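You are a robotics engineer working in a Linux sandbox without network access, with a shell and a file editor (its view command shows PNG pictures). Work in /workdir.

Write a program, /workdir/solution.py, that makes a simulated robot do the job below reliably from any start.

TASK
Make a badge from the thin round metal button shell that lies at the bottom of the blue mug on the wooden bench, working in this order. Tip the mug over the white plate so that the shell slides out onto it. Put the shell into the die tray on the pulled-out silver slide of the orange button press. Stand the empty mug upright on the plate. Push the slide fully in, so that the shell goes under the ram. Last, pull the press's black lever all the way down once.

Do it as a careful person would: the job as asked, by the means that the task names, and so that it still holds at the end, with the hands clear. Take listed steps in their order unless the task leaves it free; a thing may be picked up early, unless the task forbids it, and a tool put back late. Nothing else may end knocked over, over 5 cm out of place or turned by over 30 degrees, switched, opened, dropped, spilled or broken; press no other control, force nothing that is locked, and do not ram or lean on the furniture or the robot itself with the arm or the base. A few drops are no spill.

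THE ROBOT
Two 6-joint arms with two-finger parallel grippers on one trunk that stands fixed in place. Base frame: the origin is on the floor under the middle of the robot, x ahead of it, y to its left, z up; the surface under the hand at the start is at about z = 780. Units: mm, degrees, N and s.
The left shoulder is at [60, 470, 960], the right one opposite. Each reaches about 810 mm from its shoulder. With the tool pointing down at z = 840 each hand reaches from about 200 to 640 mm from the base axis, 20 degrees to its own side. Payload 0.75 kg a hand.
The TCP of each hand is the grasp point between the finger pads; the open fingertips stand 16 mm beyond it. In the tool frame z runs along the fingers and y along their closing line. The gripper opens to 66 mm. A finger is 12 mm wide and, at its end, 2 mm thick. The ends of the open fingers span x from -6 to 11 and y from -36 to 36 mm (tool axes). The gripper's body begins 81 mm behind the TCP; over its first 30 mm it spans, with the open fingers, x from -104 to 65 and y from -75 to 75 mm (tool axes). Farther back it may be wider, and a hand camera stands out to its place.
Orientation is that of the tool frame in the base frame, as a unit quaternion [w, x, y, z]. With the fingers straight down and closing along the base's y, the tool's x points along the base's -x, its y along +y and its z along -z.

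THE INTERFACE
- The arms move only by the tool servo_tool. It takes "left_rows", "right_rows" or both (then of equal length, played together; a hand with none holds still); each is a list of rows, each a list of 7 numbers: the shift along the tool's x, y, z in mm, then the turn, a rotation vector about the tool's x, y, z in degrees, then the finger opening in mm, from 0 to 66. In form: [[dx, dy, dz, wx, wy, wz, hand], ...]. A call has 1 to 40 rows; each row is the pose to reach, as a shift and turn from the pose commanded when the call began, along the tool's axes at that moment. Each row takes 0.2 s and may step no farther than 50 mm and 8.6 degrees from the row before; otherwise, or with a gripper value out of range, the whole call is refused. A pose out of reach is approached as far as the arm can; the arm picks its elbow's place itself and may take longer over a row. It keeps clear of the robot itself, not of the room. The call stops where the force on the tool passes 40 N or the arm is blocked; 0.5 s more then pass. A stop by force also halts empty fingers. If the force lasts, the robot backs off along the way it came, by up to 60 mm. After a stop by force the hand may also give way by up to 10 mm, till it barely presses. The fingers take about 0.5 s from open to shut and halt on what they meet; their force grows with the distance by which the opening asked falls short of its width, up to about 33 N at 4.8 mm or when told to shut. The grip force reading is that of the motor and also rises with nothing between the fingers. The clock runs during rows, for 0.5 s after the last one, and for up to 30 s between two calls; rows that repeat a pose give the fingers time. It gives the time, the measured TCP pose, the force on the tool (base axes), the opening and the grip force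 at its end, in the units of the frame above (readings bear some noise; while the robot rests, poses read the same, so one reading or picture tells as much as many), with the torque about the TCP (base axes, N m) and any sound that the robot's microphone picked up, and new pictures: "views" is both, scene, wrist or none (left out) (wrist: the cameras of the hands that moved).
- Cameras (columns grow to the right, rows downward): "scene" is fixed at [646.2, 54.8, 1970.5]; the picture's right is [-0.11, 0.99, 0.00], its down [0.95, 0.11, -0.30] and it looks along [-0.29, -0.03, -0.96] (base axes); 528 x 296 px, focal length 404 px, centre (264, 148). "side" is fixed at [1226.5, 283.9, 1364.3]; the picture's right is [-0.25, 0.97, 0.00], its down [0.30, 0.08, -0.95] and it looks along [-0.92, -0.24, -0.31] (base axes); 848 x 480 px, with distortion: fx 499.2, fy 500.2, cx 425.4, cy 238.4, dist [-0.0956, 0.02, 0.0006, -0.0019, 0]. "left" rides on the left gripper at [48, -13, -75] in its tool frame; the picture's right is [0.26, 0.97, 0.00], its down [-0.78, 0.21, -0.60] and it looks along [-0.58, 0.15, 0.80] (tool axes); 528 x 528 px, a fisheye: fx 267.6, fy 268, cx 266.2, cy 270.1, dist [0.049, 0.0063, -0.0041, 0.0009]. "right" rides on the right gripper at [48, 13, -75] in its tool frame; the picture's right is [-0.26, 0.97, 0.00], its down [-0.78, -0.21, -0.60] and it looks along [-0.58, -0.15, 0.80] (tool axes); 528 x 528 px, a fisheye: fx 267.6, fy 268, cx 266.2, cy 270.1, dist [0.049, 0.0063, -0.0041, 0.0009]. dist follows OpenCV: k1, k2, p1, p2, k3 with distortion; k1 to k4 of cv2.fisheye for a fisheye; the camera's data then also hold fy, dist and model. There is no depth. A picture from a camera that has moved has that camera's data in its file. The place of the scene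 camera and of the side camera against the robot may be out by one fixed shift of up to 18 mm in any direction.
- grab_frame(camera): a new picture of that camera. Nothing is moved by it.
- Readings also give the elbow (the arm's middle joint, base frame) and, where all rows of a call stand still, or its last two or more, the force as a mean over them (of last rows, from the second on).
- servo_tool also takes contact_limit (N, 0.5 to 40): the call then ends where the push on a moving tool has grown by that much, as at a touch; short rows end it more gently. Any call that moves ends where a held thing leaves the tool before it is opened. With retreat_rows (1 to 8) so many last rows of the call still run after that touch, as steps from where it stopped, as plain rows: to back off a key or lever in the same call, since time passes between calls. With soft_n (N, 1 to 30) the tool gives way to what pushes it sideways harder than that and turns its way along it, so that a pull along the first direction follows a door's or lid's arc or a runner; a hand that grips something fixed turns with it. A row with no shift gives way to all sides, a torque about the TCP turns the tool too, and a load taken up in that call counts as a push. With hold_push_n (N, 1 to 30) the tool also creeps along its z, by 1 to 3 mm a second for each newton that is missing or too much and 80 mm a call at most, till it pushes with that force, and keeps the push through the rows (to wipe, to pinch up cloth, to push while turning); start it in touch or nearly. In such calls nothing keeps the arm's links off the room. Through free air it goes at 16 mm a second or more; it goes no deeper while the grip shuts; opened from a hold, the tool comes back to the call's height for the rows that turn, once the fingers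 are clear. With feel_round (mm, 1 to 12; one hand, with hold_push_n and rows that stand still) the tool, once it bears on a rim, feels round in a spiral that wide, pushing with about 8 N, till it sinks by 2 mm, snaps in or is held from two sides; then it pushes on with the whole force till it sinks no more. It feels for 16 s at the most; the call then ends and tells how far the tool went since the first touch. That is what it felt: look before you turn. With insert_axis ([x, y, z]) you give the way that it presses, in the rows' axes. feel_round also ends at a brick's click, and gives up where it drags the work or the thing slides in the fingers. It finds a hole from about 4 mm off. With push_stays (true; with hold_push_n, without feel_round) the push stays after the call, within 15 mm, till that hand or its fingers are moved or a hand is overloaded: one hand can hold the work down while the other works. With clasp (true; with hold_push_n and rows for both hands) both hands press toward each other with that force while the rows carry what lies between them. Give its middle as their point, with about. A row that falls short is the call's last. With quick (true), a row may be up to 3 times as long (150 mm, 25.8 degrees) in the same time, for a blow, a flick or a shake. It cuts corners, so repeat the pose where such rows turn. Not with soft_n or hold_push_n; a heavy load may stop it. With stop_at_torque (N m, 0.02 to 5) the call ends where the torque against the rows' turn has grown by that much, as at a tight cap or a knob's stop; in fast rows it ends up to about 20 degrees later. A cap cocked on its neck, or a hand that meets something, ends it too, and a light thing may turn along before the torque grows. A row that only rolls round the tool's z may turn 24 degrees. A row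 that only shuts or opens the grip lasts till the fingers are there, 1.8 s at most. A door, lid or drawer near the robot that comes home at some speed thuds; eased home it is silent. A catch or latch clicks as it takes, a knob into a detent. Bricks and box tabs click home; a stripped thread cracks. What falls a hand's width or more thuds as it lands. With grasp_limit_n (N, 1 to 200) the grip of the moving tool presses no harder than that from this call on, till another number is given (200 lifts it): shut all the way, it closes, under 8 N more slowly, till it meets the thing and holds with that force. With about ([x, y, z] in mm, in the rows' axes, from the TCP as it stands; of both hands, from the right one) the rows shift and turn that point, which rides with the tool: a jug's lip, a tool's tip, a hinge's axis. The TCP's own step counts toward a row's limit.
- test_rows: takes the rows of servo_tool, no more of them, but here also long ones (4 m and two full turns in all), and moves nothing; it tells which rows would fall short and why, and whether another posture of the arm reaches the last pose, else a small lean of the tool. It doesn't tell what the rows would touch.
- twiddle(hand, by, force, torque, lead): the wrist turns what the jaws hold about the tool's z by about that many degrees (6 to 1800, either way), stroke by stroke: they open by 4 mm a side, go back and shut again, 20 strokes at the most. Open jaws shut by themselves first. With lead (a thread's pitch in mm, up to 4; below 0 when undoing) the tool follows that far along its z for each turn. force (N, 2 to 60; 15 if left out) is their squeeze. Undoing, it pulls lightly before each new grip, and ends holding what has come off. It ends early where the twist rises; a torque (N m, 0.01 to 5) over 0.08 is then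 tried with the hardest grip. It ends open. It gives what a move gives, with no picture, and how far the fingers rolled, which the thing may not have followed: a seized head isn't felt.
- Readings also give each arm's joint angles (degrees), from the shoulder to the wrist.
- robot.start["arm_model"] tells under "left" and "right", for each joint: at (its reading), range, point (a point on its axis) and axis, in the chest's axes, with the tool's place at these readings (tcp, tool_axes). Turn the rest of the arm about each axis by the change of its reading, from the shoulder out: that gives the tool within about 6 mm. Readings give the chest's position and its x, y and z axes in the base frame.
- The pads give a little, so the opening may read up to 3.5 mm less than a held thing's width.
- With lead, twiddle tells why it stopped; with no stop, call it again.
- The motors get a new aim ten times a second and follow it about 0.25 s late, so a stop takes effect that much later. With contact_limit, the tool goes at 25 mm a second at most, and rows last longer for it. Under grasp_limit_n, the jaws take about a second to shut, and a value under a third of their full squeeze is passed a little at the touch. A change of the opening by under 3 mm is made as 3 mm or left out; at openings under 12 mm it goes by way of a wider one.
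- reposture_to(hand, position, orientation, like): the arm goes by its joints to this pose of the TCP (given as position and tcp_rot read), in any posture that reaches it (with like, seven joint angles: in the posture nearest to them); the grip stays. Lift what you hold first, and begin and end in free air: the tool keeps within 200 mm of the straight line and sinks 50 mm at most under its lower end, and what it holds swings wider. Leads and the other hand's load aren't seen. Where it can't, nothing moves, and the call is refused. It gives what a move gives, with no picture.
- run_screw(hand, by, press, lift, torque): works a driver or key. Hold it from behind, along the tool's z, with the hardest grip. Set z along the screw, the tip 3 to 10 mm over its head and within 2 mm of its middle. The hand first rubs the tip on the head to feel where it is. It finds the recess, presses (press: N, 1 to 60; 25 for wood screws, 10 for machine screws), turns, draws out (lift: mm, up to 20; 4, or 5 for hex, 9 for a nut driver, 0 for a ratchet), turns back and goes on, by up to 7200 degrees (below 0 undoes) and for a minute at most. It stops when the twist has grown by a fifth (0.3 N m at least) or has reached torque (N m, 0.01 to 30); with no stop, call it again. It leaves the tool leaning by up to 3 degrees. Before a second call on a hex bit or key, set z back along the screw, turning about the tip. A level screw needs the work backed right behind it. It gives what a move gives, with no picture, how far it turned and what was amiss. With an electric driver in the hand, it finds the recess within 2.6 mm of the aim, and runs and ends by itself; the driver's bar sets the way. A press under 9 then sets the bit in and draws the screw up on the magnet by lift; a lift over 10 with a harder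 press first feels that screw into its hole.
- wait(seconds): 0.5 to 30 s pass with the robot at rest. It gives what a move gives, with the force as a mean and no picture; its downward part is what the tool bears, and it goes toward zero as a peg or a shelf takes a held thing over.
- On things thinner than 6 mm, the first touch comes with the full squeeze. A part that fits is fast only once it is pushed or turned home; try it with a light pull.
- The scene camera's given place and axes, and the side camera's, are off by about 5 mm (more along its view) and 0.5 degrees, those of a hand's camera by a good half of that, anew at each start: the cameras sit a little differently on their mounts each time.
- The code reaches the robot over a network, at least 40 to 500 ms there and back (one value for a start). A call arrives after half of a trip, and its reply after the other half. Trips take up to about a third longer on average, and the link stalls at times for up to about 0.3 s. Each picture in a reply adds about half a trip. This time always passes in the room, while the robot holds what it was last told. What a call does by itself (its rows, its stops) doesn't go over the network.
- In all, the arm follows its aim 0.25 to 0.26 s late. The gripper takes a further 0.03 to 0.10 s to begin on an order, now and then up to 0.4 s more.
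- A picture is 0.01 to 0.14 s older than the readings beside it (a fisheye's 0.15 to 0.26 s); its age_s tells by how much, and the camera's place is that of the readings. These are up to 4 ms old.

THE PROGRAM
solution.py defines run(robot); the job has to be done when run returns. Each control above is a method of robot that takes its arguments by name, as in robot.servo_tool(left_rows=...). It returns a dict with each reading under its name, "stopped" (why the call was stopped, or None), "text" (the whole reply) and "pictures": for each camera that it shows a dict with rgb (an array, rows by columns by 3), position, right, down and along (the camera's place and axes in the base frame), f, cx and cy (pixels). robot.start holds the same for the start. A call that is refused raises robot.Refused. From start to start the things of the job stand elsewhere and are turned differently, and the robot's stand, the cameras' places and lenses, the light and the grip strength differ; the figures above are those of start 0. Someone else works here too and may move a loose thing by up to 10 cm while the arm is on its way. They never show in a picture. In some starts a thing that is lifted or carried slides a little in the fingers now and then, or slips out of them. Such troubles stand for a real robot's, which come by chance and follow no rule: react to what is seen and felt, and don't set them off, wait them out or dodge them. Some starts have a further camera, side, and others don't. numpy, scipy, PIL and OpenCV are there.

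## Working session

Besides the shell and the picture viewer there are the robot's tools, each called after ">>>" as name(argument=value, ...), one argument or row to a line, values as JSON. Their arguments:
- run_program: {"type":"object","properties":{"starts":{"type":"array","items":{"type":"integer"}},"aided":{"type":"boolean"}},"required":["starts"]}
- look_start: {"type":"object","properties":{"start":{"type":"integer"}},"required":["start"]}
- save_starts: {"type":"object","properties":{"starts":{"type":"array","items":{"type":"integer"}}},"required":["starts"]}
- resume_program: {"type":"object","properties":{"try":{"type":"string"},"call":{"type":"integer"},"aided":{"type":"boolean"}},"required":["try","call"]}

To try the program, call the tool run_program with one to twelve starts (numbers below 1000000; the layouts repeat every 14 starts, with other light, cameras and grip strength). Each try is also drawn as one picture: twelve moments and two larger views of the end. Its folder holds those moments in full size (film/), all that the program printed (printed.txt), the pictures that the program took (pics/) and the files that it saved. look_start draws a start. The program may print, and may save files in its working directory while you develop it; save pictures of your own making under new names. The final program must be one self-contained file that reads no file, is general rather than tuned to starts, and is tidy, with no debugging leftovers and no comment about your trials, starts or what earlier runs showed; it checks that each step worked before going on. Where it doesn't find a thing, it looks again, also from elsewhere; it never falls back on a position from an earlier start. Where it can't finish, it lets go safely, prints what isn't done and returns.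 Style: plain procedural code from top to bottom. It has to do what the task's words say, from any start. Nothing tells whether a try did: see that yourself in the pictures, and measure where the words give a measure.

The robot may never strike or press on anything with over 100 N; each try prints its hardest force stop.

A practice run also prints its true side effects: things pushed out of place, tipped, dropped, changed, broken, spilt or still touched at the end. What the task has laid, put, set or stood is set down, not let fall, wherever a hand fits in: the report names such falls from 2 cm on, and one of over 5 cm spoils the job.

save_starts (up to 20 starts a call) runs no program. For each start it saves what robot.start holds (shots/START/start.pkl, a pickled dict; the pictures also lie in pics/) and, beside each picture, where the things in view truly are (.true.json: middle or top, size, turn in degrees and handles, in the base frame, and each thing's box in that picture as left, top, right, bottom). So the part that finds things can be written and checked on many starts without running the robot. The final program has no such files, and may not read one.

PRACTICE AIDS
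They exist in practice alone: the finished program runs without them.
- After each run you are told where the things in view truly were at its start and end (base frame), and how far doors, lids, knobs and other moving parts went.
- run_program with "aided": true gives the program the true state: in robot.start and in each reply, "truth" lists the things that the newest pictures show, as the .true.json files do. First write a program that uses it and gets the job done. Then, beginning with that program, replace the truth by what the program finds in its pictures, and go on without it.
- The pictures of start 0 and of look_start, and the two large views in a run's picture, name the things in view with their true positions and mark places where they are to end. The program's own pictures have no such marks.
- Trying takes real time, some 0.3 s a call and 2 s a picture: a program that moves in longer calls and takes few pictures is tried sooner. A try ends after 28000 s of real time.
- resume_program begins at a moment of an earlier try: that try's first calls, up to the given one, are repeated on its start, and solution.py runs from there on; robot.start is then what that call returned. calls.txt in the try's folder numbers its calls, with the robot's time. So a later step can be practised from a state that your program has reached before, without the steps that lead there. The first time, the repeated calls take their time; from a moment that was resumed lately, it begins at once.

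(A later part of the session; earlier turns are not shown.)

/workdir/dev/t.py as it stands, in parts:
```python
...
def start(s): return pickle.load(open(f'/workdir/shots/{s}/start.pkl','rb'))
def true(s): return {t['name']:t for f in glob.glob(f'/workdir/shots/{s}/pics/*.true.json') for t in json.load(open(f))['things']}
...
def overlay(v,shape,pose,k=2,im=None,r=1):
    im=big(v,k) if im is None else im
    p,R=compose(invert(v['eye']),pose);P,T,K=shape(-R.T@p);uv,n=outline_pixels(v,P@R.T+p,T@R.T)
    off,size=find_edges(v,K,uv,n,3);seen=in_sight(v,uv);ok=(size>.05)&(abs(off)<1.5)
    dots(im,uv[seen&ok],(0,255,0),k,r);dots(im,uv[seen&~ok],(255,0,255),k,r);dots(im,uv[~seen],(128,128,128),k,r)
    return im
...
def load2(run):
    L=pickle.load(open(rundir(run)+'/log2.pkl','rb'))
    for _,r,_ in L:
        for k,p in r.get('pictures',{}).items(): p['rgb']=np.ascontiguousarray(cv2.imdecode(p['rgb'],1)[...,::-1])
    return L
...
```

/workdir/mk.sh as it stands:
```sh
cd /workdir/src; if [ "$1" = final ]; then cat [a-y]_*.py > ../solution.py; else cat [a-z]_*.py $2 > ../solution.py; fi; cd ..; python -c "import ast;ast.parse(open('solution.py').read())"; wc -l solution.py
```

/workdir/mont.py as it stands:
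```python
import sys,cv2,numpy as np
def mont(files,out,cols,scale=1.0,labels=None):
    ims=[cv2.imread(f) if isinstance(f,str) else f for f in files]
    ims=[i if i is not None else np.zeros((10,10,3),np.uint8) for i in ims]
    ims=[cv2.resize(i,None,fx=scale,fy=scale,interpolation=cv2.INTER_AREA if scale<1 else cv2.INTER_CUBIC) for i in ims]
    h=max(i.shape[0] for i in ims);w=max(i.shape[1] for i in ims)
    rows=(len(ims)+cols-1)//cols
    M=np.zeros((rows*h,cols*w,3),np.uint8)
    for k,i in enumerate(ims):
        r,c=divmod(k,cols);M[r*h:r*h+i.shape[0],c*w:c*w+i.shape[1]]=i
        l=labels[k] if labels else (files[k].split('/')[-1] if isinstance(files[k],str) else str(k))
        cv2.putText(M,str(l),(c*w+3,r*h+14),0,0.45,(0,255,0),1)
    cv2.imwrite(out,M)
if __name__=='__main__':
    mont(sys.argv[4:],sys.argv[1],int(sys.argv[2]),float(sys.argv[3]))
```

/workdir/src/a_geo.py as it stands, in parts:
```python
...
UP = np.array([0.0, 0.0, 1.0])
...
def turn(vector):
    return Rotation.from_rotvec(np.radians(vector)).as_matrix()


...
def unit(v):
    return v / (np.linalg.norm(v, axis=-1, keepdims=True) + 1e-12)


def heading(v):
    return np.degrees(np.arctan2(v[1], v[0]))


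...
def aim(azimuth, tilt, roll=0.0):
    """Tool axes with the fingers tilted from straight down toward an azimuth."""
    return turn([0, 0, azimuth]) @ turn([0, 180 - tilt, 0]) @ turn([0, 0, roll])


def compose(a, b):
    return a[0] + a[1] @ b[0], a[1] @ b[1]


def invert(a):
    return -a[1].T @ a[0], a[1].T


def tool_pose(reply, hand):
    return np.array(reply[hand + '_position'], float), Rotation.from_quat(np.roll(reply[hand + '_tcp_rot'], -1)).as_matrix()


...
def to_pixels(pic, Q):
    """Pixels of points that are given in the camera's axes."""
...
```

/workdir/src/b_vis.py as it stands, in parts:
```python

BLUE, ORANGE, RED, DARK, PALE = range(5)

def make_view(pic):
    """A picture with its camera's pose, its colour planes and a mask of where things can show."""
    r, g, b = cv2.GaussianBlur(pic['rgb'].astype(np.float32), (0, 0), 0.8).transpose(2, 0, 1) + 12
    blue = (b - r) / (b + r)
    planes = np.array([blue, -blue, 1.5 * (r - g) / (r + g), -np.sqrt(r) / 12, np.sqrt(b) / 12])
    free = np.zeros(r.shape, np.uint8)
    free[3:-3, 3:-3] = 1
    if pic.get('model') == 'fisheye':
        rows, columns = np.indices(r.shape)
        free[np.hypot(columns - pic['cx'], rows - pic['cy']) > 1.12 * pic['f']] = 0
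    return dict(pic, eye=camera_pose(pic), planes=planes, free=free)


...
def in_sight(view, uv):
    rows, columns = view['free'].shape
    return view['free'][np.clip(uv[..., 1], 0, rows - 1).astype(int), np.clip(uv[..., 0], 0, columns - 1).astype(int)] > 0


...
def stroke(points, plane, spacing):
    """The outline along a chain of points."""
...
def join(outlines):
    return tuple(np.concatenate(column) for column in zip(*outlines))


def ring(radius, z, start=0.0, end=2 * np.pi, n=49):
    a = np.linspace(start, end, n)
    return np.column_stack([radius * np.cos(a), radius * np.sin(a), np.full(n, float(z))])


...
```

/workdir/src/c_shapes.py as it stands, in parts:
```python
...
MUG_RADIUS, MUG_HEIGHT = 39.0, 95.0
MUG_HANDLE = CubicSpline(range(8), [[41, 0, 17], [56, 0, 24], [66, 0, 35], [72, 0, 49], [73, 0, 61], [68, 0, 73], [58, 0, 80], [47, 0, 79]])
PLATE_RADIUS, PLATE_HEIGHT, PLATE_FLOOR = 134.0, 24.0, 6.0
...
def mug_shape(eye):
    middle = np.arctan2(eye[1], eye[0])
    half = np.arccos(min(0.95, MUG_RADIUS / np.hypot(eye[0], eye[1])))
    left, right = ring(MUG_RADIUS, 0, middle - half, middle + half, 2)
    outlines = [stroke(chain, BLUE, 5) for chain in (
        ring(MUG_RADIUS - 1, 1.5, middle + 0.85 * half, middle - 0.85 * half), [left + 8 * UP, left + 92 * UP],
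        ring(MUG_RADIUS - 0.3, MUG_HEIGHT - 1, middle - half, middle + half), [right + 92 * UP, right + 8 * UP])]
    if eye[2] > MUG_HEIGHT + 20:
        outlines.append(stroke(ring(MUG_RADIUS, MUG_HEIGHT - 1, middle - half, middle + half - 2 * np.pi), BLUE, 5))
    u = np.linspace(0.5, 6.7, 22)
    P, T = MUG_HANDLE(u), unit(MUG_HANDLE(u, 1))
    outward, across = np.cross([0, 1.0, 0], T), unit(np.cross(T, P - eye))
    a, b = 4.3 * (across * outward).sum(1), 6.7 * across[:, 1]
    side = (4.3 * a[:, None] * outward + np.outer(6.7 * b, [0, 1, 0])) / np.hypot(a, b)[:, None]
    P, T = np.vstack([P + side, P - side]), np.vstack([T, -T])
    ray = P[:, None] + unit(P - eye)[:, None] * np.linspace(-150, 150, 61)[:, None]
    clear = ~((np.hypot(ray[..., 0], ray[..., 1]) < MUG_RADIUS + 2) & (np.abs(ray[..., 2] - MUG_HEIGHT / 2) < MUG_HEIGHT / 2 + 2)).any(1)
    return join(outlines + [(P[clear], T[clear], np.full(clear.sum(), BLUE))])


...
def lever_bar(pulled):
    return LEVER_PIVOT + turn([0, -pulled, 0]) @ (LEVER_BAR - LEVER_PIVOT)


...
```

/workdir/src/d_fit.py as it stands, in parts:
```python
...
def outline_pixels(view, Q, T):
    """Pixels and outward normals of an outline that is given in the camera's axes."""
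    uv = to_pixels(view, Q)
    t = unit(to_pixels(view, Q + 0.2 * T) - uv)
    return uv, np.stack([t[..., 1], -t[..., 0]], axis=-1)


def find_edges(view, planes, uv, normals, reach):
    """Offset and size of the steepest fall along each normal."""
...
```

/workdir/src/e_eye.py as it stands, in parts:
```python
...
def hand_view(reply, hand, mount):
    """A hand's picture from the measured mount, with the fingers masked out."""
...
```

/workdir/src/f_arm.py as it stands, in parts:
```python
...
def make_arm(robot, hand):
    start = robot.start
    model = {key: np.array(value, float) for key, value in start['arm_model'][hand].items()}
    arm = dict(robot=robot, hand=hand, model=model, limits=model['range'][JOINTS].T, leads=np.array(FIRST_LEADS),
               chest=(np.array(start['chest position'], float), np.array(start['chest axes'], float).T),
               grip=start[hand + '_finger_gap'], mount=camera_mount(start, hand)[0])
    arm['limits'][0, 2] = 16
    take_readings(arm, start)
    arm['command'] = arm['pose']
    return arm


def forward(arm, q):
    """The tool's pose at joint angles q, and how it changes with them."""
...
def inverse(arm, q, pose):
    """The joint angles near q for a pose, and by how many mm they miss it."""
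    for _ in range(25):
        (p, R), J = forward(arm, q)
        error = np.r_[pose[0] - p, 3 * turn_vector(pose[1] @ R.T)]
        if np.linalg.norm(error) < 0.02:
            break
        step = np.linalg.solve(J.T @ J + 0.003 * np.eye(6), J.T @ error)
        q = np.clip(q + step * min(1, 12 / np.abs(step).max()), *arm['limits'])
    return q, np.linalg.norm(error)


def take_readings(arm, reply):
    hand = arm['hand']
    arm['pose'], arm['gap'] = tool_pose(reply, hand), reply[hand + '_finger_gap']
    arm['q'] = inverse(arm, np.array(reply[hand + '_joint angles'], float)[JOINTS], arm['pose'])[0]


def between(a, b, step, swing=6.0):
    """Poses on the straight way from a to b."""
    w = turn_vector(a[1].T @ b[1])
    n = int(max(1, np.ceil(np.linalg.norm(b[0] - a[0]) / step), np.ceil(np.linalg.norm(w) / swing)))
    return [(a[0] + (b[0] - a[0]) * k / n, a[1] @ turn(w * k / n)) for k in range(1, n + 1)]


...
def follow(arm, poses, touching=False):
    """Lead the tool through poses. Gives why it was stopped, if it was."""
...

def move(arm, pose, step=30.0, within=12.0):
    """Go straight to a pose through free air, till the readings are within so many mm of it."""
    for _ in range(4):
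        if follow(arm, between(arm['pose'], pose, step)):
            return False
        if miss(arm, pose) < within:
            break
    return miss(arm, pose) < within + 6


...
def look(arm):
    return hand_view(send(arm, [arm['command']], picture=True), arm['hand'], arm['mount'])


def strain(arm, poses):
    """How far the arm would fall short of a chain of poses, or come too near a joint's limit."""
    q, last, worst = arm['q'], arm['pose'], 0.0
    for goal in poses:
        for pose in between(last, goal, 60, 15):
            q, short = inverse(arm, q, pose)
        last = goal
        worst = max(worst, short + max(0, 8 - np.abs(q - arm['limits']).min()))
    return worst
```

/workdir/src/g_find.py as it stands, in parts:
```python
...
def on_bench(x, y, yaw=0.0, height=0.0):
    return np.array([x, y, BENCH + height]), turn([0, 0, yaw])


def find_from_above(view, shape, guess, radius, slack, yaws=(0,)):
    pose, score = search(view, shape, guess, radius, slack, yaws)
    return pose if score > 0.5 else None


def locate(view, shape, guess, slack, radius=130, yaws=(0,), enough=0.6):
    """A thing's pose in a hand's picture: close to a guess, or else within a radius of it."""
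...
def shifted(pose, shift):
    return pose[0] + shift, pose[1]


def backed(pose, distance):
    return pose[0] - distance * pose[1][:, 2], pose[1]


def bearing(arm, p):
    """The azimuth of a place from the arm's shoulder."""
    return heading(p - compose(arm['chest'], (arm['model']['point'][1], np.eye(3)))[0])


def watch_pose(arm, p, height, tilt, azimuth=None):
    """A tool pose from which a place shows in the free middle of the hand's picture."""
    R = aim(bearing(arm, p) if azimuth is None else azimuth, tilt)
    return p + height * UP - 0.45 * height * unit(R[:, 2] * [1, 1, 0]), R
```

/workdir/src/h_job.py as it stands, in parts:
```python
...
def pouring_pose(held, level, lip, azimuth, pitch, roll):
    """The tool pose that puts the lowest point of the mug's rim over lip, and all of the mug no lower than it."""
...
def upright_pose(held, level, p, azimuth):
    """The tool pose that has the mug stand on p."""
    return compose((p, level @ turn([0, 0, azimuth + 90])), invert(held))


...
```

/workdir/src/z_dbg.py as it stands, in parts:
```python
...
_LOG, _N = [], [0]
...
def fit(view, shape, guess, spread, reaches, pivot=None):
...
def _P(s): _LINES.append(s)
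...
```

View /workdir/m.png

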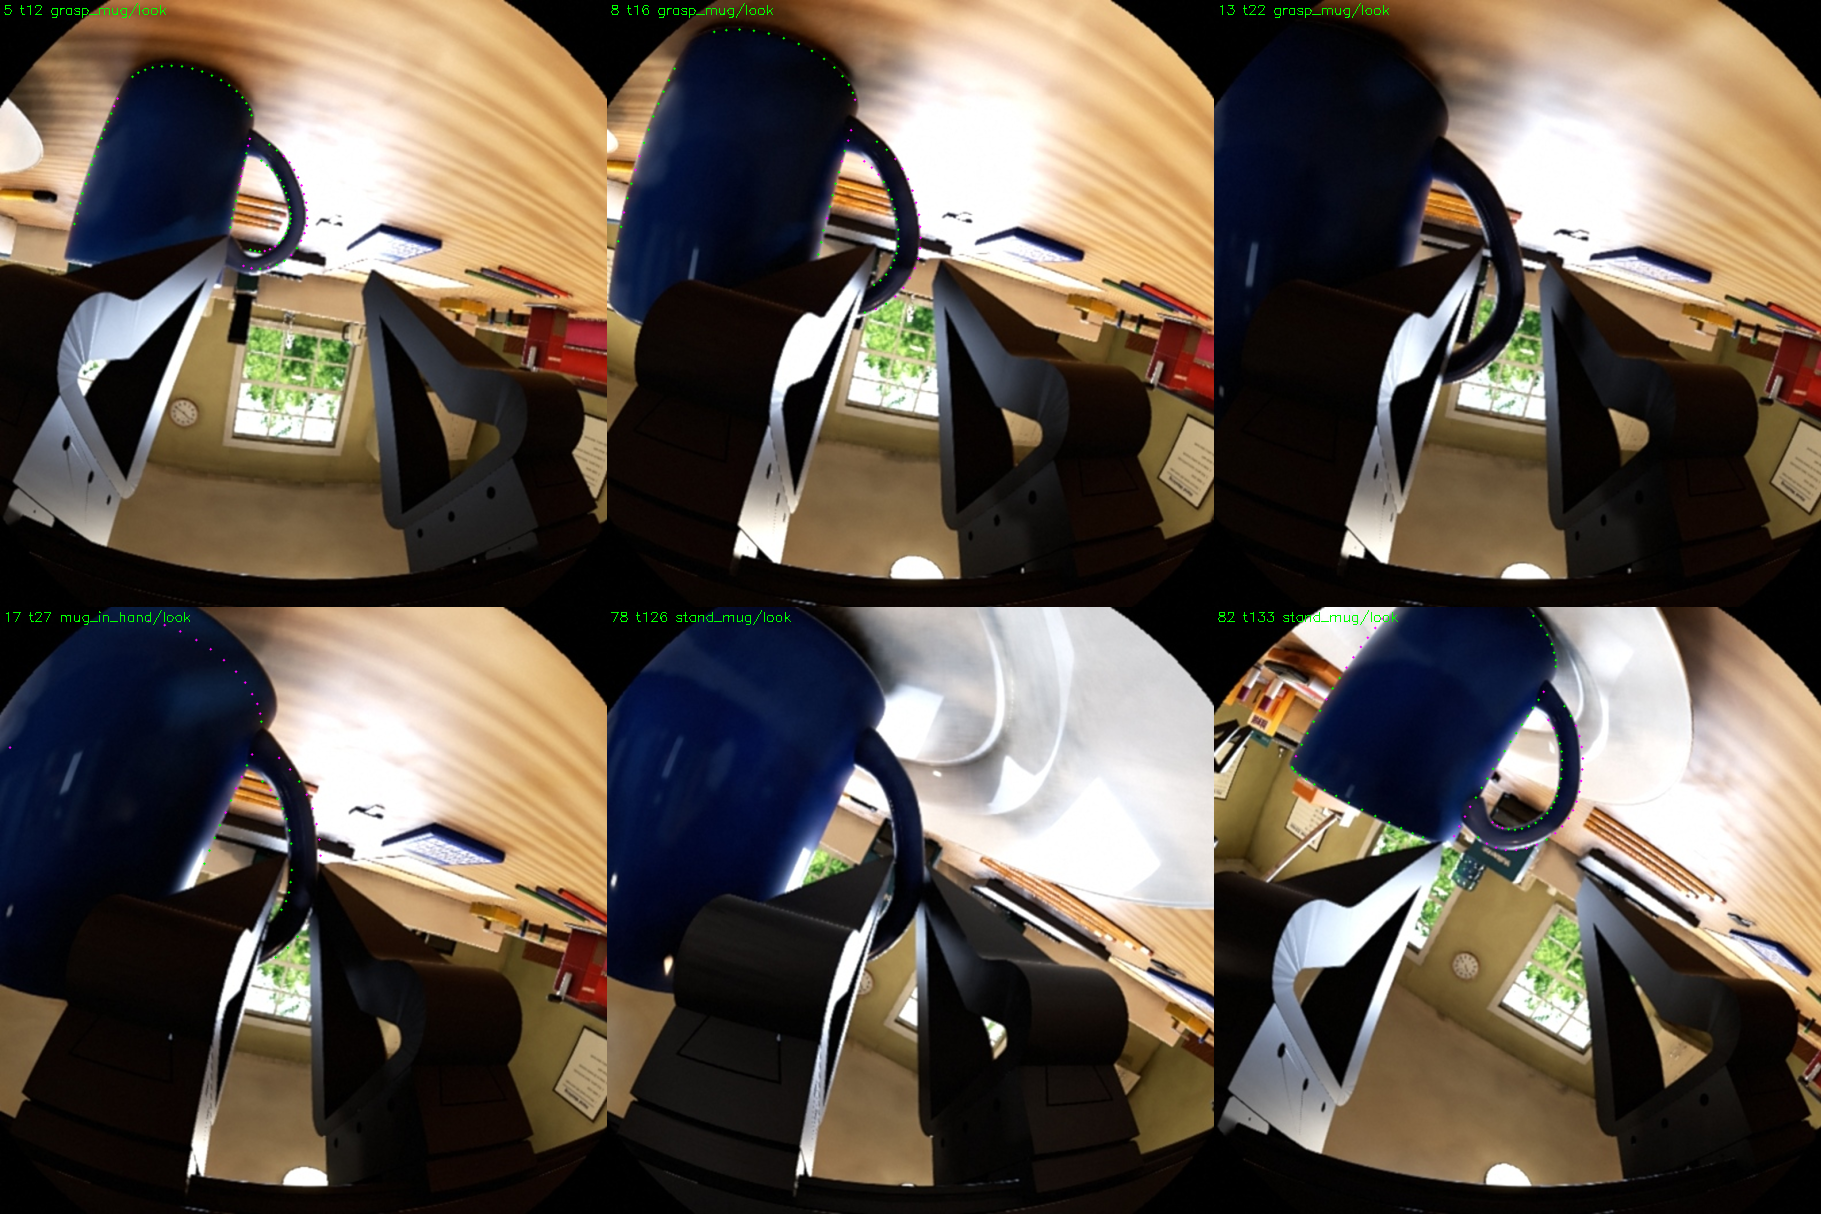

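```bash
cd /workdir; cat > /tmp/a.py <<'E'
exec(open('dev/t.py').read())
L=load2(7);ims=[]
for i in (5,13,27,78):
    rgb=L[i][1]['pictures']['left']['rgb']
    r,g,b=cv2.GaussianBlur(rgb.astype(np.float32),(0,0),.8).transpose(2,0,1)+12
    for pl in ((b-r)/(b+r),(np.sqrt(b)-1.5*np.sqrt(r))/12+.3, np.minimum(np.maximum((np.sqrt(b)-1.5*np.sqrt(r))/12,-.7),.1)*1.3+.4):
        ims.append(cv2.cvtColor(np.clip(128+pl*170,0,255).astype(np.uint8),cv2.COLOR_GRAY2BGR)[:400,:400])
mont([ims[i] for i in (0,3,6,9,1,4,7,10)],'m.png',4,1.0,['']*8)
T=true(0);print(T['mug']);print(T['dinner plate'])
E
python /tmp/a.py
```

```text
{'name': 'mug', 'centre': [470.0, 248.0, 827.0], 'size': [116.0, 78.0, 95.0], 'yaw': 90.0, 'tilt': 0, 'foot_top_z': [780.0, 875.0], 'handles': [[470.0, 302.0, 835.0]], 'box': [76, 175, 148, 219]}
{'name': 'dinner plate', 'centre': [422.0, 12.0, 792.0], 'size': [270.0, 266.0, 25.0], 'yaw': -3.0, 'tilt': 0, 'foot_top_z': [780.0, 805.0], 'box': [-32, 67, 101, 234]}
```

View /workdir/m.png

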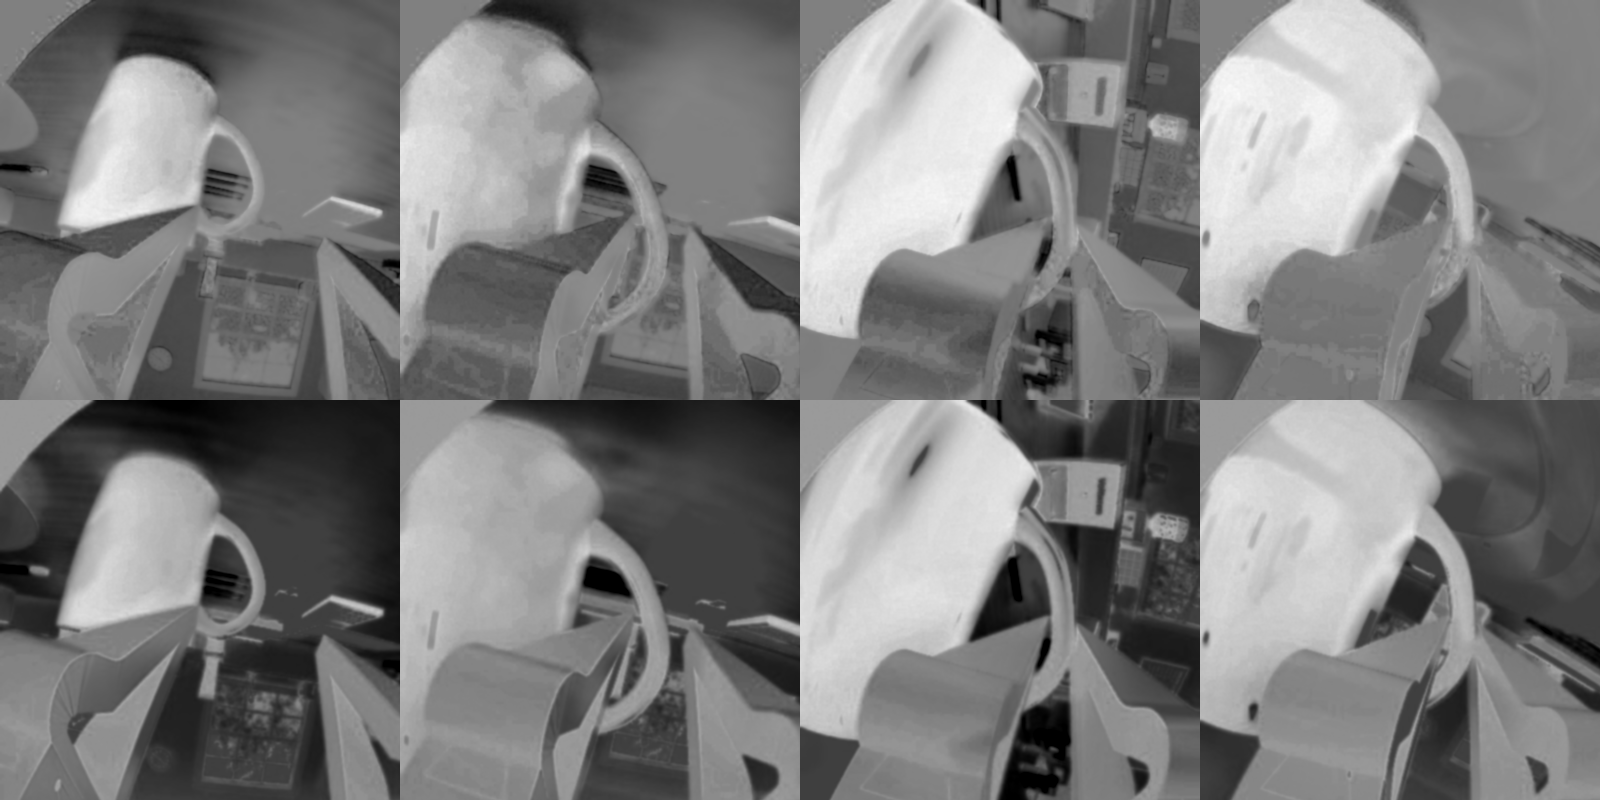

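```bash
cd /workdir; python - <<'E'
import re
s=open('src/b_vis.py').read()
s=s.replace("BLUE, ORANGE, RED, DARK, PALE = range(5)","BLUE, NAVY, ORANGE, RED, DARK, PALE = range(6)")
s=s.replace("planes = np.array([blue, -blue,","planes = np.array([blue, (np.sqrt(b) - 1.5 * np.sqrt(r)) / 12, -blue,")
open('src/b_vis.py','w').write(s)
E
cat > dev/m1.py <<'E'
exec(open('/workdir/dev/t.py').read())
L=load2(7)
H0=np.array([[41,17],[56,24],[66,35],[72,49],[73,61],[68,73],[58,80],[47,79]],float)
def mk(par):
    R,Rt,rf,zf,a0,b0,top=par[:7];H=par[7:].reshape(-1,2)
    sp=CubicSpline(range(len(H)),np.column_stack([H[:,0],0*H[:,0],H[:,1]]))
    def shape(eye,hide=True):
        middle=np.arctan2(eye[1],eye[0]);half=np.arccos(min(.95,R/np.hypot(eye[0],eye[1])))
        # foot: torus silhouette
        a=np.linspace(middle+half*.97,middle-half*.97,31);e=np.column_stack([np.cos(a),np.sin(a),0*a])
        c=e*(R-rf)+[0,0,zf];d=eye-c;t=np.cross(UP,e);n=unit(np.cross(d,t));n*=np.sign((n*(e-UP)).sum(1))[:,None]
        foot=c+n*[rf,rf,zf]
        l,r=ring(1,0,middle-half,middle+half,2)
        zz=np.linspace(10,90,17)[:,None];rr=R+(Rt-R)*zz/95
        rim=ring(Rt-.3,top,middle-half,middle+half,25)
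        g=lambda P,k:(P,unit(np.gradient(P,axis=0)),np.full(len(P),k))
        u=np.linspace(0.4,6.8,26);P,T=sp(u),unit(sp(u,1))
        outward,across=np.cross([0,1.,0],T),unit(np.cross(T,P-eye))
        a,b=a0*(across*outward).sum(1),b0*across[:,1]
        side=(a0*a[:,None]*outward+np.outer(b0*b,[0,1,0]))/np.hypot(a,b)[:,None]
        P,T=np.vstack([P+side,P-side]),np.vstack([T,-T])
        ray=P[:,None]+unit(P-eye)[:,None]*np.linspace(-150,150,101)[:,None]
        clear=~((np.hypot(ray[...,0],ray[...,1])<R+2)&(np.abs(ray[...,2]-47.5)<49.5)).any(1)
        out=join([g(foot,BLUE),g(l*rr+zz*UP,NAVY),g(rim,NAVY),g((r*rr+zz*UP)[::-1],NAVY),(P,T,np.full(len(P),NAVY))])
        m=np.r_[np.ones(len(out[0])-len(P),bool),clear]
        return tuple(x[m] for x in out) if hide else (out,m)
    return shape
par0=np.r_[39,39,5,5,4.3,6.7,94,H0.ravel()]
views=[];poses=[];ids=[2,5,8,13,17,22,27,34,74,78,82]
for i in ids:
    v=hand_view(L[i][1],'left',L[i][2]['mount']);views.append(v)
    f=[x for x in L[i][2]['fits'] if x[0]=='mug_shape']
    if i==13: g=shifted(poses[-1],np.array([3,0,0]))
    elif i in (17,22,27,34,74,78): g=compose(v['tool'],compose(invert(tool_pose(L[74][1],'left')),L[74][2]['fits'][0][1]))
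    else: g=f[0][1]
    p,m=fit(v,mk(par0),g,[8,8,8,6,6,6],(20,12,6,3,2));poses.append(p)
    rel=compose(invert(v['tool']),p);print(i,'m%.2f'%m,p[0],np.degrees(p[1][:2,2]),heading(p[1][:,0]),'rel',rel[0],np.degrees(rel[1][:,2]))
par=par0.copy();n=len(par)
for it,reach in enumerate((5,4,3,2.5,2)):
    obs=[]
    for v,pose in zip(views,poses):
        p,R=compose(invert(v['eye']),pose);(P,T,K),m=mk(par)(-R.T@p,False);uv,nr=outline_pixels(v,P@R.T+p,T@R.T)
        off,size=find_edges(v,K,uv,nr,reach);g=m&in_sight(v,uv)&(size>.05);obs.append((g,(uv+nr*off[:,None])[g],nr[g]))
    def res(x):
        out=[(x[:n]-par0)/np.r_[.05,1,3,3,1,1.5,.3,np.full(16,2.)]];sh=mk(x[:n])
        for k,(v,pose,(g,e,nr)) in enumerate(zip(views,poses,obs)):
            y=x[n+6*k:n+6*k+6];p,R=compose(invert(v['eye']),(pose[0]+y[:3],turn(y[3:])@pose[1]))
            P=sh(-R.T@p,False)[0][0][g];d=((to_pixels(v,P@R.T+p)-e)*nr).sum(1)/.7
            out+=[np.sign(d)*np.sqrt(np.log1p(d*d)),y/5]
        return np.concatenate(out)
    x=least_squares(res,np.r_[par,np.zeros(6*len(views))],max_nfev=8).x;par=x[:n]
    poses=[(p[0]+y[:3],turn(y[3:])@p[1]) for p,y in zip(poses,x[n:].reshape(-1,6))]
print(par[:7],par[7:].reshape(-1,2).round(1).tolist())
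ims=[]
for i,v,p in zip(ids,views,poses):
    p,m=fit(v,mk(par),p,[8,8,8,6,6,6],(2,))
    rel=compose(invert(v['tool']),p);print(i,'m%.2f'%m,p[0],np.degrees(p[1][:2,2]),'%.0f'%heading(p[1][:,0]),'rel',rel[0],np.degrees(rel[1][:,2]),'tcp in mug',invert(rel)[0])
    ims.append(overlay(v,mk(par),p,r=2)[:760,:760])
pickle.dump((par,poses),open('dev/m1.pkl','wb'))
mont([ims[i] for i in (1,2,3,4,6,10)],'m.png',3,.75,['']*6)
E
time python dev/m1.py
```

```text
2 m0.85 [473.31 231.57 772.67] [ 0.05 -0.33] 91.16975644247397 rel [ 22.72  70.68 246.93] [-19.88   0.82 -53.73]
5 m0.80 [478.55 227.9  782.14] [-2.56  0.81] 91.08181310074568 rel [ 39.35 -74.87 106.77] [-45.23   1.67 -35.13]
8 m0.85 [477.34 226.11 783.82] [-3.49  2.55] 86.75519895611711 rel [ 50.76 -71.6   59.48] [-48.65  -0.33 -30.26]
13 m0.58 [479.7  225.2  783.29] [-5.79  3.03] 81.45404015828719 rel [ 48.07 -71.84  26.91] [-47.24   0.44 -32.41]
17 m0.60 [482.09 238.25 794.39] [ -0.91 -10.05] 87.23522866640181 rel [ 60.69 -57.05  35.47] [-48.43 -13.5  -27.47]
22 m0.62 [415.2   53.88 843.44] [  6.48 -15.62] 76.23925693490268 rel [ 63.33 -56.22  30.9 ] [-50.52 -14.72 -22.68]
27 m0.56 [478.3   95.87 888.67] [-32.33 -43.65] -74.24404272432498 rel [ 64.03 -54.33  25.76] [-51.9 -15.7 -18.5]
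34 m0.74 [466.18  41.21 895.24] [-38.61 -11.93] -99.37636563777806 rel [ 59.62 -57.49  35.1 ] [-50.6  -13.22 -23.4 ]
74 m0.56 [432.95  19.73 827.71] [-3.42 -2.93] 83.17472929070128 rel [ 63.15 -55.55  34.72] [-50.82 -15.52 -21.44]
78 m0.56 [429.14  15.11 790.96] [1.15 0.79] 78.92428855373745 rel [ 62.96 -55.72  33.54] [-50.71 -15.49 -21.72]
82 m0.72 [395.    34.75 790.67] [1.32 1.08] 79.4445814677104 rel [ 87.81 -36.25  83.68] [-50.84 -17.33 -19.95]
[38.97 40.24 -3.8   6.04  4.07  6.72 94.34] [[41.7, 14.0], [56.8, 21.1], [67.5, 35.4], [73.1, 48.4], [73.3, 61.0], [67.7, 72.7], [57.9, 80.0], [46.9, 79.1]]
2 m0.85 [474.5  231.4  770.88] [ 0.58 -0.26] 91 rel [ 22.37  71.27 248.99] [-20.22   1.21 -53.6 ] tcp in mug [-15.2  100.39 239.3 ]
5 m0.91 [480.28 226.91 783.27] [-2.84  1.71] 89 rel [ 37.44 -75.93 107.47] [-45.07   2.59 -35.29] tcp in mug [67.51 65.92 99.06]
8 m0.90 [478.09 225.75 785.  ] [-2.31  1.99] 89 rel [ 49.38 -72.03  59.58] [-49.25  -0.91 -29.26] tcp in mug [72.18 28.65 71.73]
13 m0.75 [477.8  225.18 786.27] [-5.34  4.79] 76 rel [ 46.37 -71.98  23.82] [-47.47   2.19 -32.01] tcp in mug [69.33 11.15 54.48]
17 m0.74 [481.87 237.85 796.48] [ -0.34 -10.77] 87 rel [ 58.98 -57.58  34.29] [-48.55 -14.21 -26.9 ] tcp in mug [72.5   5.56 51.8 ]
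22 m0.76 [412.77  53.39 848.38] [  7.19 -14.12] 68 rel [ 60.5  -57.17  26.25] [-51.03 -13.13 -22.5 ] tcp in mug [69.9  10.97 51.1 ]
27 m0.69 [475.39  93.68 887.85] [-33.21 -43.2 ] -70 rel [ 61.17 -55.33  23.58] [-51.57 -15.51 -19.56] tcp in mug [70.38  9.43 48.13]
34 m0.76 [461.13  42.02 895.08] [-37.22 -12.67] -96 rel [ 58.3  -58.29  30.21] [-51.37 -13.19 -21.68] tcp in mug [71.27 10.03 50.29]
74 m0.76 [426.64  21.06 832.81] [-2.14 -1.58] 70 rel [ 60.7  -56.71  26.96] [-51.56 -13.98 -20.7 ] tcp in mug [70.31 11.38 50.53]
78 m0.77 [425.56  15.97 795.57] [2.12 2.32] 70 rel [ 60.44 -57.03  28.38] [-51.34 -13.82 -21.35] tcp in mug [70.67 10.87 50.97]
82 m0.85 [398.51  33.27 791.01] [0.44 1.62] 77 rel [ 86.25 -36.96  87.1 ] [-50.56 -17.02 -20.89] tcp in mug [69.57 46.5  96.9 ]
real	0m18.408s
user	0m22.110s
sys	0m0.164s
```

View /workdir/m.png

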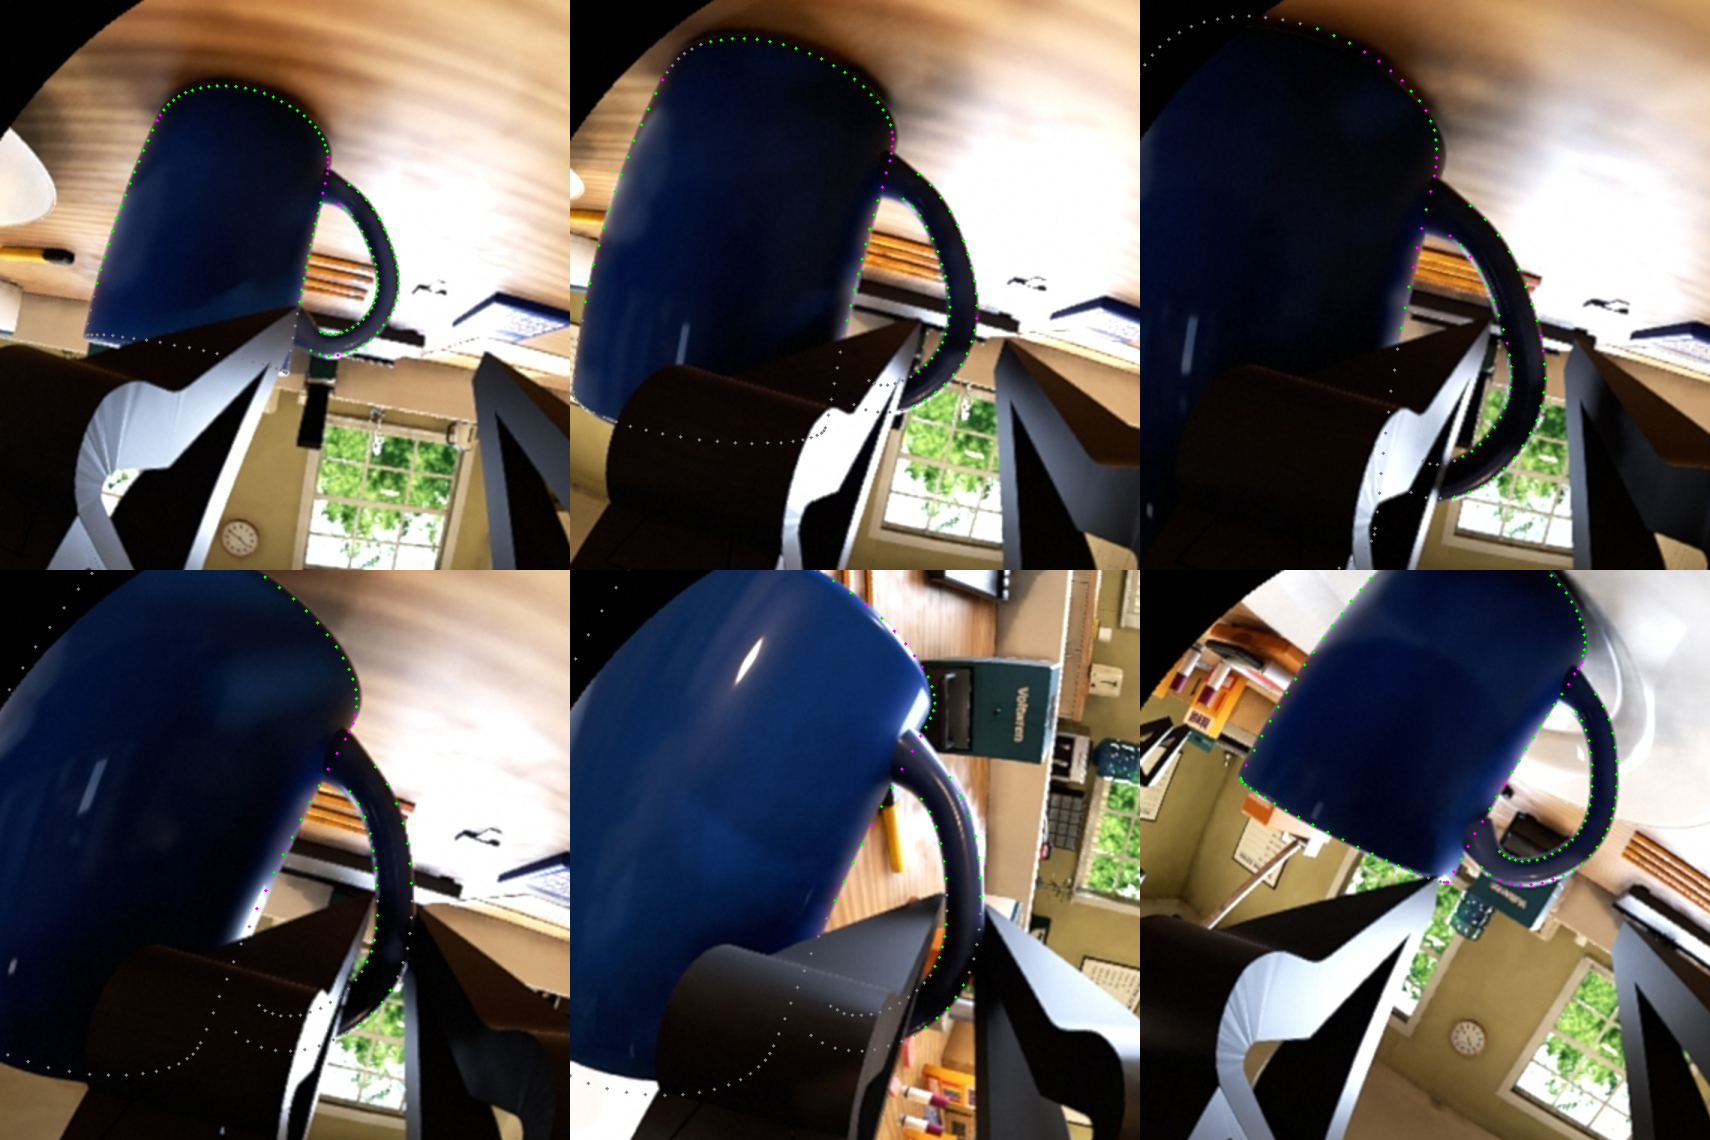

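```bash
cd /workdir; python - <<'E'
s=open('src/f_arm.py').read()
s=s.replace("""    arm['limits'][0, 2] = 16
""","""    arm['limits'][0, 2] = 16
""")
s=s.replace("""    for _ in range(25):
        (p, R), J = forward(arm, q)""","""    for _ in range(40):
        (p, R), J = forward(arm, q)""")
s=s.replace("""        q = np.clip(q + step * min(1, 12 / np.abs(step).max()), *arm['limits'])
    return q, np.linalg.norm(error)
""","""        q = q + step * min(1, 12 / np.abs(step).max())
        q[:3] = np.clip(q, *arm['limits'])[:3]
    return q, np.linalg.norm(error)


def posture(arm, pose, bend=None):
    \"\"\"The joint angles for a pose with the wrist bent down (1) or up (-1), and their strain:
    how far they fall short of the pose, or come too near a limit or a straight wrist.\"\"\"
    q, short = inverse(arm, arm['q'], pose)
    if q[4] * (bend or arm['q'][4]) < 0:
        q, short = inverse(arm, q * [1, 1, 1, 1, -1, 1] + [0, 0, 0, 180, 0, 180], pose)
    q = (q + 180) % 360 - 180
    room = min((q - arm['limits'][0]).min(), (arm['limits'][1] - q).min(), abs(q[4]) - 8)
    return q, short + max(0, 8 - room)
""")
s=s.replace('''def move(arm, pose, step=30.0, within=12.0):
    """Go straight to a pose through free air, till the readings are within so many mm of it."""
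    for _ in range(4):
        if follow(arm, between(arm['pose'], pose, step)):
            return False''','''def way_to(arm, pose, step):
    """Poses on the straight way to a pose, turned so that the joints go evenly."""
    p, q, goal = arm['pose'][0], arm['q'], posture(arm, pose)[0]
    n = int(max(1, np.ceil(np.linalg.norm(pose[0] - p) / step), np.ceil(np.abs(goal - q).max() / 7)))
    return [(p + (pose[0] - p) * k / n, forward(arm, q + (goal - q) * k / n)[0][1]) for k in range(1, n)] + [pose]


def move(arm, pose, step=30.0, within=12.0):
    """Go straight to a pose through free air, till the readings are within so many mm of it."""
    for _ in range(4):
        if follow(arm, way_to(arm, pose, step)):
            return False''')
i=s.index('def strain(')
s=s[:i]+'''def strain(arm, poses, bend=None):
    return max(posture(arm, pose, bend)[1] for pose in poses)


def bend_wrist(arm, pose, bend):
    """Go by the joints to a pose high over the bench, with the wrist bent to the given side."""
    like = np.insert(posture(arm, pose, bend)[0], 2, 0)
    rotation = np.roll(Rotation.from_matrix(pose[1]).as_quat(), 1)
    reply = arm['robot'].reposture_to(hand=arm['hand'], position=pose[0].tolist(), orientation=rotation.tolist(), like=like.tolist())
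    take_readings(arm, reply)
    arm['command'] = arm['pose'] if reply['stopped'] else pose
    return reply
'''
open('src/f_arm.py','w').write(s)

s=open('src/c_shapes.py').read()
s=s.replace("[[41, 0, 17], [56, 0, 24], [66, 0, 35], [72, 0, 49], [73, 0, 61], [68, 0, 73], [58, 0, 80], [47, 0, 79]]","[[41.5, 0, 15], [56.5, 0, 22], [67, 0, 35], [72.7, 0, 48.5], [73, 0, 61], [67.7, 0, 72.7], [58, 0, 80], [47, 0, 79]]")
s=s.replace("""    outlines = [stroke(chain, BLUE, 5) for chain in (
        ring(MUG_RADIUS - 1, 1.5, middle + 0.85 * half, middle - 0.85 * half), [left + 8 * UP, left + 92 * UP],""","""    outlines = [stroke(ring(MUG_RADIUS, 1, middle + 0.85 * half, middle - 0.85 * half), BLUE, 5)] + [stroke(chain, NAVY, 5) for chain in (
        [left + 8 * UP, left + 92 * UP],""")
s=s.replace("np.full(clear.sum(), BLUE))])","np.full(clear.sum(), NAVY))])")
open('src/c_shapes.py','w').write(s)
E
cat > /tmp/a.py <<'E'
exec(open('dev/t.py').read())
class Rb: pass
rb=Rb();rb.start=start(0)
left=make_arm(rb,'left');right=make_arm(rb,'right')
lay=[((470,230),(422,12)),((520,180),(459,-63)),((520,280),(506,74)),((470,180),(421,-66)),((570,230),(543,-7)),((570,230),(532,34)),((470,280),(445,57)),((380,300),(430,-12)),((470,380),(350,60)),((660,230),(620,-60)),((520,100),(480,-160))]
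for m,pl in lay:
    mug=on_bench(*m,90);out=[]
    G=np.array([71.,0,52]),aim(-90,60,-15)
    g=compose(mug,G)
    for P in (g,backed(g,80)):
        q,s=posture(left,P,-1);out.append(f"{q[[1,2,3,4,5]].round().astype(int)}{s:.0f}")
    held=invert((np.array([70.5,5,50.5]),aim(-90,65,-15)))
    pl=np.array([*pl,786.]);az=bearing(left,pl)
    for pitch,roll,h in ((12,0,60),(12,90,45),(12,140,25)):
        q,s=posture(left,pouring_pose(held,np.eye(3),pl+h*UP,az,pitch,roll),-1);out.append(f"{q[[2,3,4,5]].round().astype(int)}{s:.0f}")
    q,s=posture(left,upright_pose(held,np.eye(3),pl,az+40),-1);out.append(f"{q[[2,3,4,5]].round().astype(int)}{s:.0f}")
    print(m,*out)
print()
for t in ((550,-250),(600,-300),(600,-200),(550,-300),(650,-250),(550,-200),(650,-300),(650,-200)):
    press=on_bench(*t,0,27);out=[]
    for P in [(np.array([0,0,17.]),aim(45,36)),(np.array([-110,0,10.]),aim(0,30,90)),(np.array([30,0,10.]),aim(0,30,90))]+[(lever_bar(a)+[0,-24,0],aim(0,60,90)) for a in (0,24,48,56)]:
        q,s=posture(right,compose(press,P),1);out.append(f"{q[[2,3,4,5]].round().astype(int)}{s:.0f}")
    print(t,*out)
E
python /tmp/a.py
```

```text
(470, 230) [ 24 134  47 -43  -4]0 [ 10 145  61 -45 -10]0 [107 -18 -37  12]0 [104  -4 -32 -87]0 [ 109   13  -41 -148]0 [108  71 -47 -22]0
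(520, 180) [ 31 118  58 -38 -16]0 [ 18 130  68 -42 -19]0 [ 84 -21 -26  17]0 [ 80  -6 -20 -85]0 [  87   15  -29 -152]0 [ 85  82 -43 -39]0
(520, 280) [ 26 129  33 -38   0]0 [ 11 143  42 -39  -4]0 [104 -19 -35  13]0 [101  -5 -30 -87]0 [ 106   14  -39 -149]0 [105  73 -46 -25]0
(470, 180) [ 27 127  59 -43 -11]0 [ 14 137  72 -46 -17]0 [ 90 -20 -29  16]0 [ 87  -5 -23 -86]0 [  92   14  -32 -151]0 [ 91  79 -43 -35]0
(570, 230) [ 32 114  47 -32 -13]0 [ 19 128  53 -35 -15]0 [ 80 -23 -24  19]0 [ 76  -6 -18 -85]0 [  83   16  -27 -153]0 [ 81  84 -42 -43]0
(570, 230) [ 32 114  47 -32 -13]0 [ 19 128  53 -35 -15]0 [ 91 -20 -29  15]0 [ 88  -5 -24 -86]0 [  93   14  -32 -151]0 [ 92  78 -44 -34]0
(470, 280) [ 22 139  34 -44   3]0 [  7 151  47 -43  -3]0 [112 -18 -39  12]0 [109  -4 -34 -87]0 [ 114   13  -43 -148]0 [112  69 -48 -19]0
(380, 300) [ 17 157  36 -55  11]0 [ -2 167  60 -52   0]0 [101 -19 -34  13]0 [ 98  -5 -29 -86]0 [ 103   14  -37 -149]0 [102  74 -45 -27]0
(470, 380) [ 20 145   6 -45  13]0 [  3 159   8 -42  12]0 [126 -19 -47  10]0 [124  -4 -41 -87]0 [ 128   14  -51 -147]0 [127  65 -52  -9]0
(660, 230) [ 42  92  57 -22 -29]0 [ 28 110  56 -26 -25]0 [ 37 -86  -8  84]8 [  20 -171  -10   80]34 [ 42  49  -8 173]8 [ 39 108 -44 -75]7
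(520, 100) [ 37 105  76 -40 -30]0 [ 25 116  83 -45 -31]0 [ 47 -55  -9  53]7 [  37 -131   -2   41]14 [  51   33  -11 -171]5 [ 48 103 -42 -68]2

(550, -250) [101  46  21 -66]0 [119 -50  24 172]5 [ 88 -27  31 138]0 [ 86 -46  35 145]0 [105 -66  30 170]3 [ 116  -93   28 -158]0 [ 117 -102   29 -149]0
(600, -300) [ 91  43  29 -68]0 [115 -43  20 155]0 [ 80 -19  32 123]0 [ 79 -34  31 130]0 [ 99 -58  22 157]0 [ 111  -97   20 -160]0 [ 112 -109   21 -148]0
(600, -200) [ 82  30  27 -46]0 [101 -39  30 160]0 [ 64 -22  42 133]0 [ 65 -41  42 140]0 [ 87 -59  34 163]0 [  98  -81   30 -171]4 [ 100  -88   30 -163]0
(550, -300) [104  52  24 -77]0 [125 -55  18 171]4 [ 94 -25  26 132]0 [ 92 -41  29 138]0 [110 -66  23 167]0 [ 121 -102   23 -153]0 [ 123 -113   24 -141]0
(650, -250) [ 71  31  35 -51]0 [ 98 -33  27 147]0 [ 53 -16  45 121]0 [ 56 -32  40 127]0 [ 82 -51  28 151]0 [  94  -79   23 -178]11 [  95  -89   22 -168]1
(550, -200) [ 96  37  20 -52]0 [111 -46  29 171]4 [ 80 -27  36 142]0 [ 79 -48  41 149]0 [ 98 -65  36 172]5 [ 108  -86   34 -163]0 [ 110  -92   33 -155]0
(650, -300) [ 75  36  36 -60]0 [104 -32  22 141]0 [ 62 -14  40 117]0 [ 63 -27  35 122]0 [ 87 -48  23 146]0 [  99  -86   17 -174]7 [ 100  -99   17 -160]0
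(650, -200) [ 65  25  35 -42]0 [ 90 -32  33 150]0 [ 40 -17  52 125]0 [ 45 -34  47 130]0 [ 74 -52  34 153]0 [ 87 -73  28 178]11 [  88  -80   27 -174]7
```

```bash
cd /workdir; cat > dev/x1.py <<'E'


def _resume(robot):
    left, right = make_arm(robot, 'left'), make_arm(robot, 'right')
    scene = make_view(robot.start['pictures']['scene'])
    mug = find_from_above(scene, filled_mug_shape, on_bench(520, 0, 90), 480, 5, range(0, 360, 10))
    move(left, watch_pose(left, mug[0], 200, 20), 40)
    mug = locate(look(left), mug_shape, mug, 5, yaws=range(0, 360, 15))
    high = compose(mug, (np.array([71.0, 80, 200]), aim(-90, 72)))
    r = bend_wrist(left, high, -1); _N[0] += 1
    _P('bent %s %s %s' % (r['t'], left['q'], r['text'][-300:]))
    for p, az, tilt in (([20, 130, 110], -100, 60), ([50, 110, 80], -95, 62), ([10, 100, 70], -85, 65)):
        move(left, compose(mug, (np.array(p, float), aim(az, tilt))), 25, 6)
        mug = locate(look(left), mug_shape, mug, 5) or mug
    left['grip'] = 40
    for r, z, pitch in ((58, 55, 30), (62, 55, 30), (54, 55, 30), (58, 62, 30), (58, 48, 30), (58, 55, 20), (62, 57, 20)):
        _P(f'PROBE {r} {z} {pitch}')
        R = aim(-90, 90 - pitch)
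        G = np.array([r + 20.0, 0, z]) + R @ [-3.2, 0, -15.6], R
        move(left, backed(compose(mug, G), 50), 15, 3)
        mug = locate(look(left), mug_shape, mug, 5) or mug
        move(left, backed(compose(mug, G), 10), 10, 2)
        follow(left, between(left['pose'], backed(compose(mug, G), -18), 4), touching=True)
        view = look(left)
        fit(view, mug_shape, mug, [5, 5, 5, 4, 4, 8], (16, 10, 5, 2))
        follow(left, between(left['pose'], backed(compose(mug, G), 12), 4), touching=True)
E
sh mk.sh x dev/x1.py
```

```text
833 solution.pycat: dev/x1.py: No such file or directory
```

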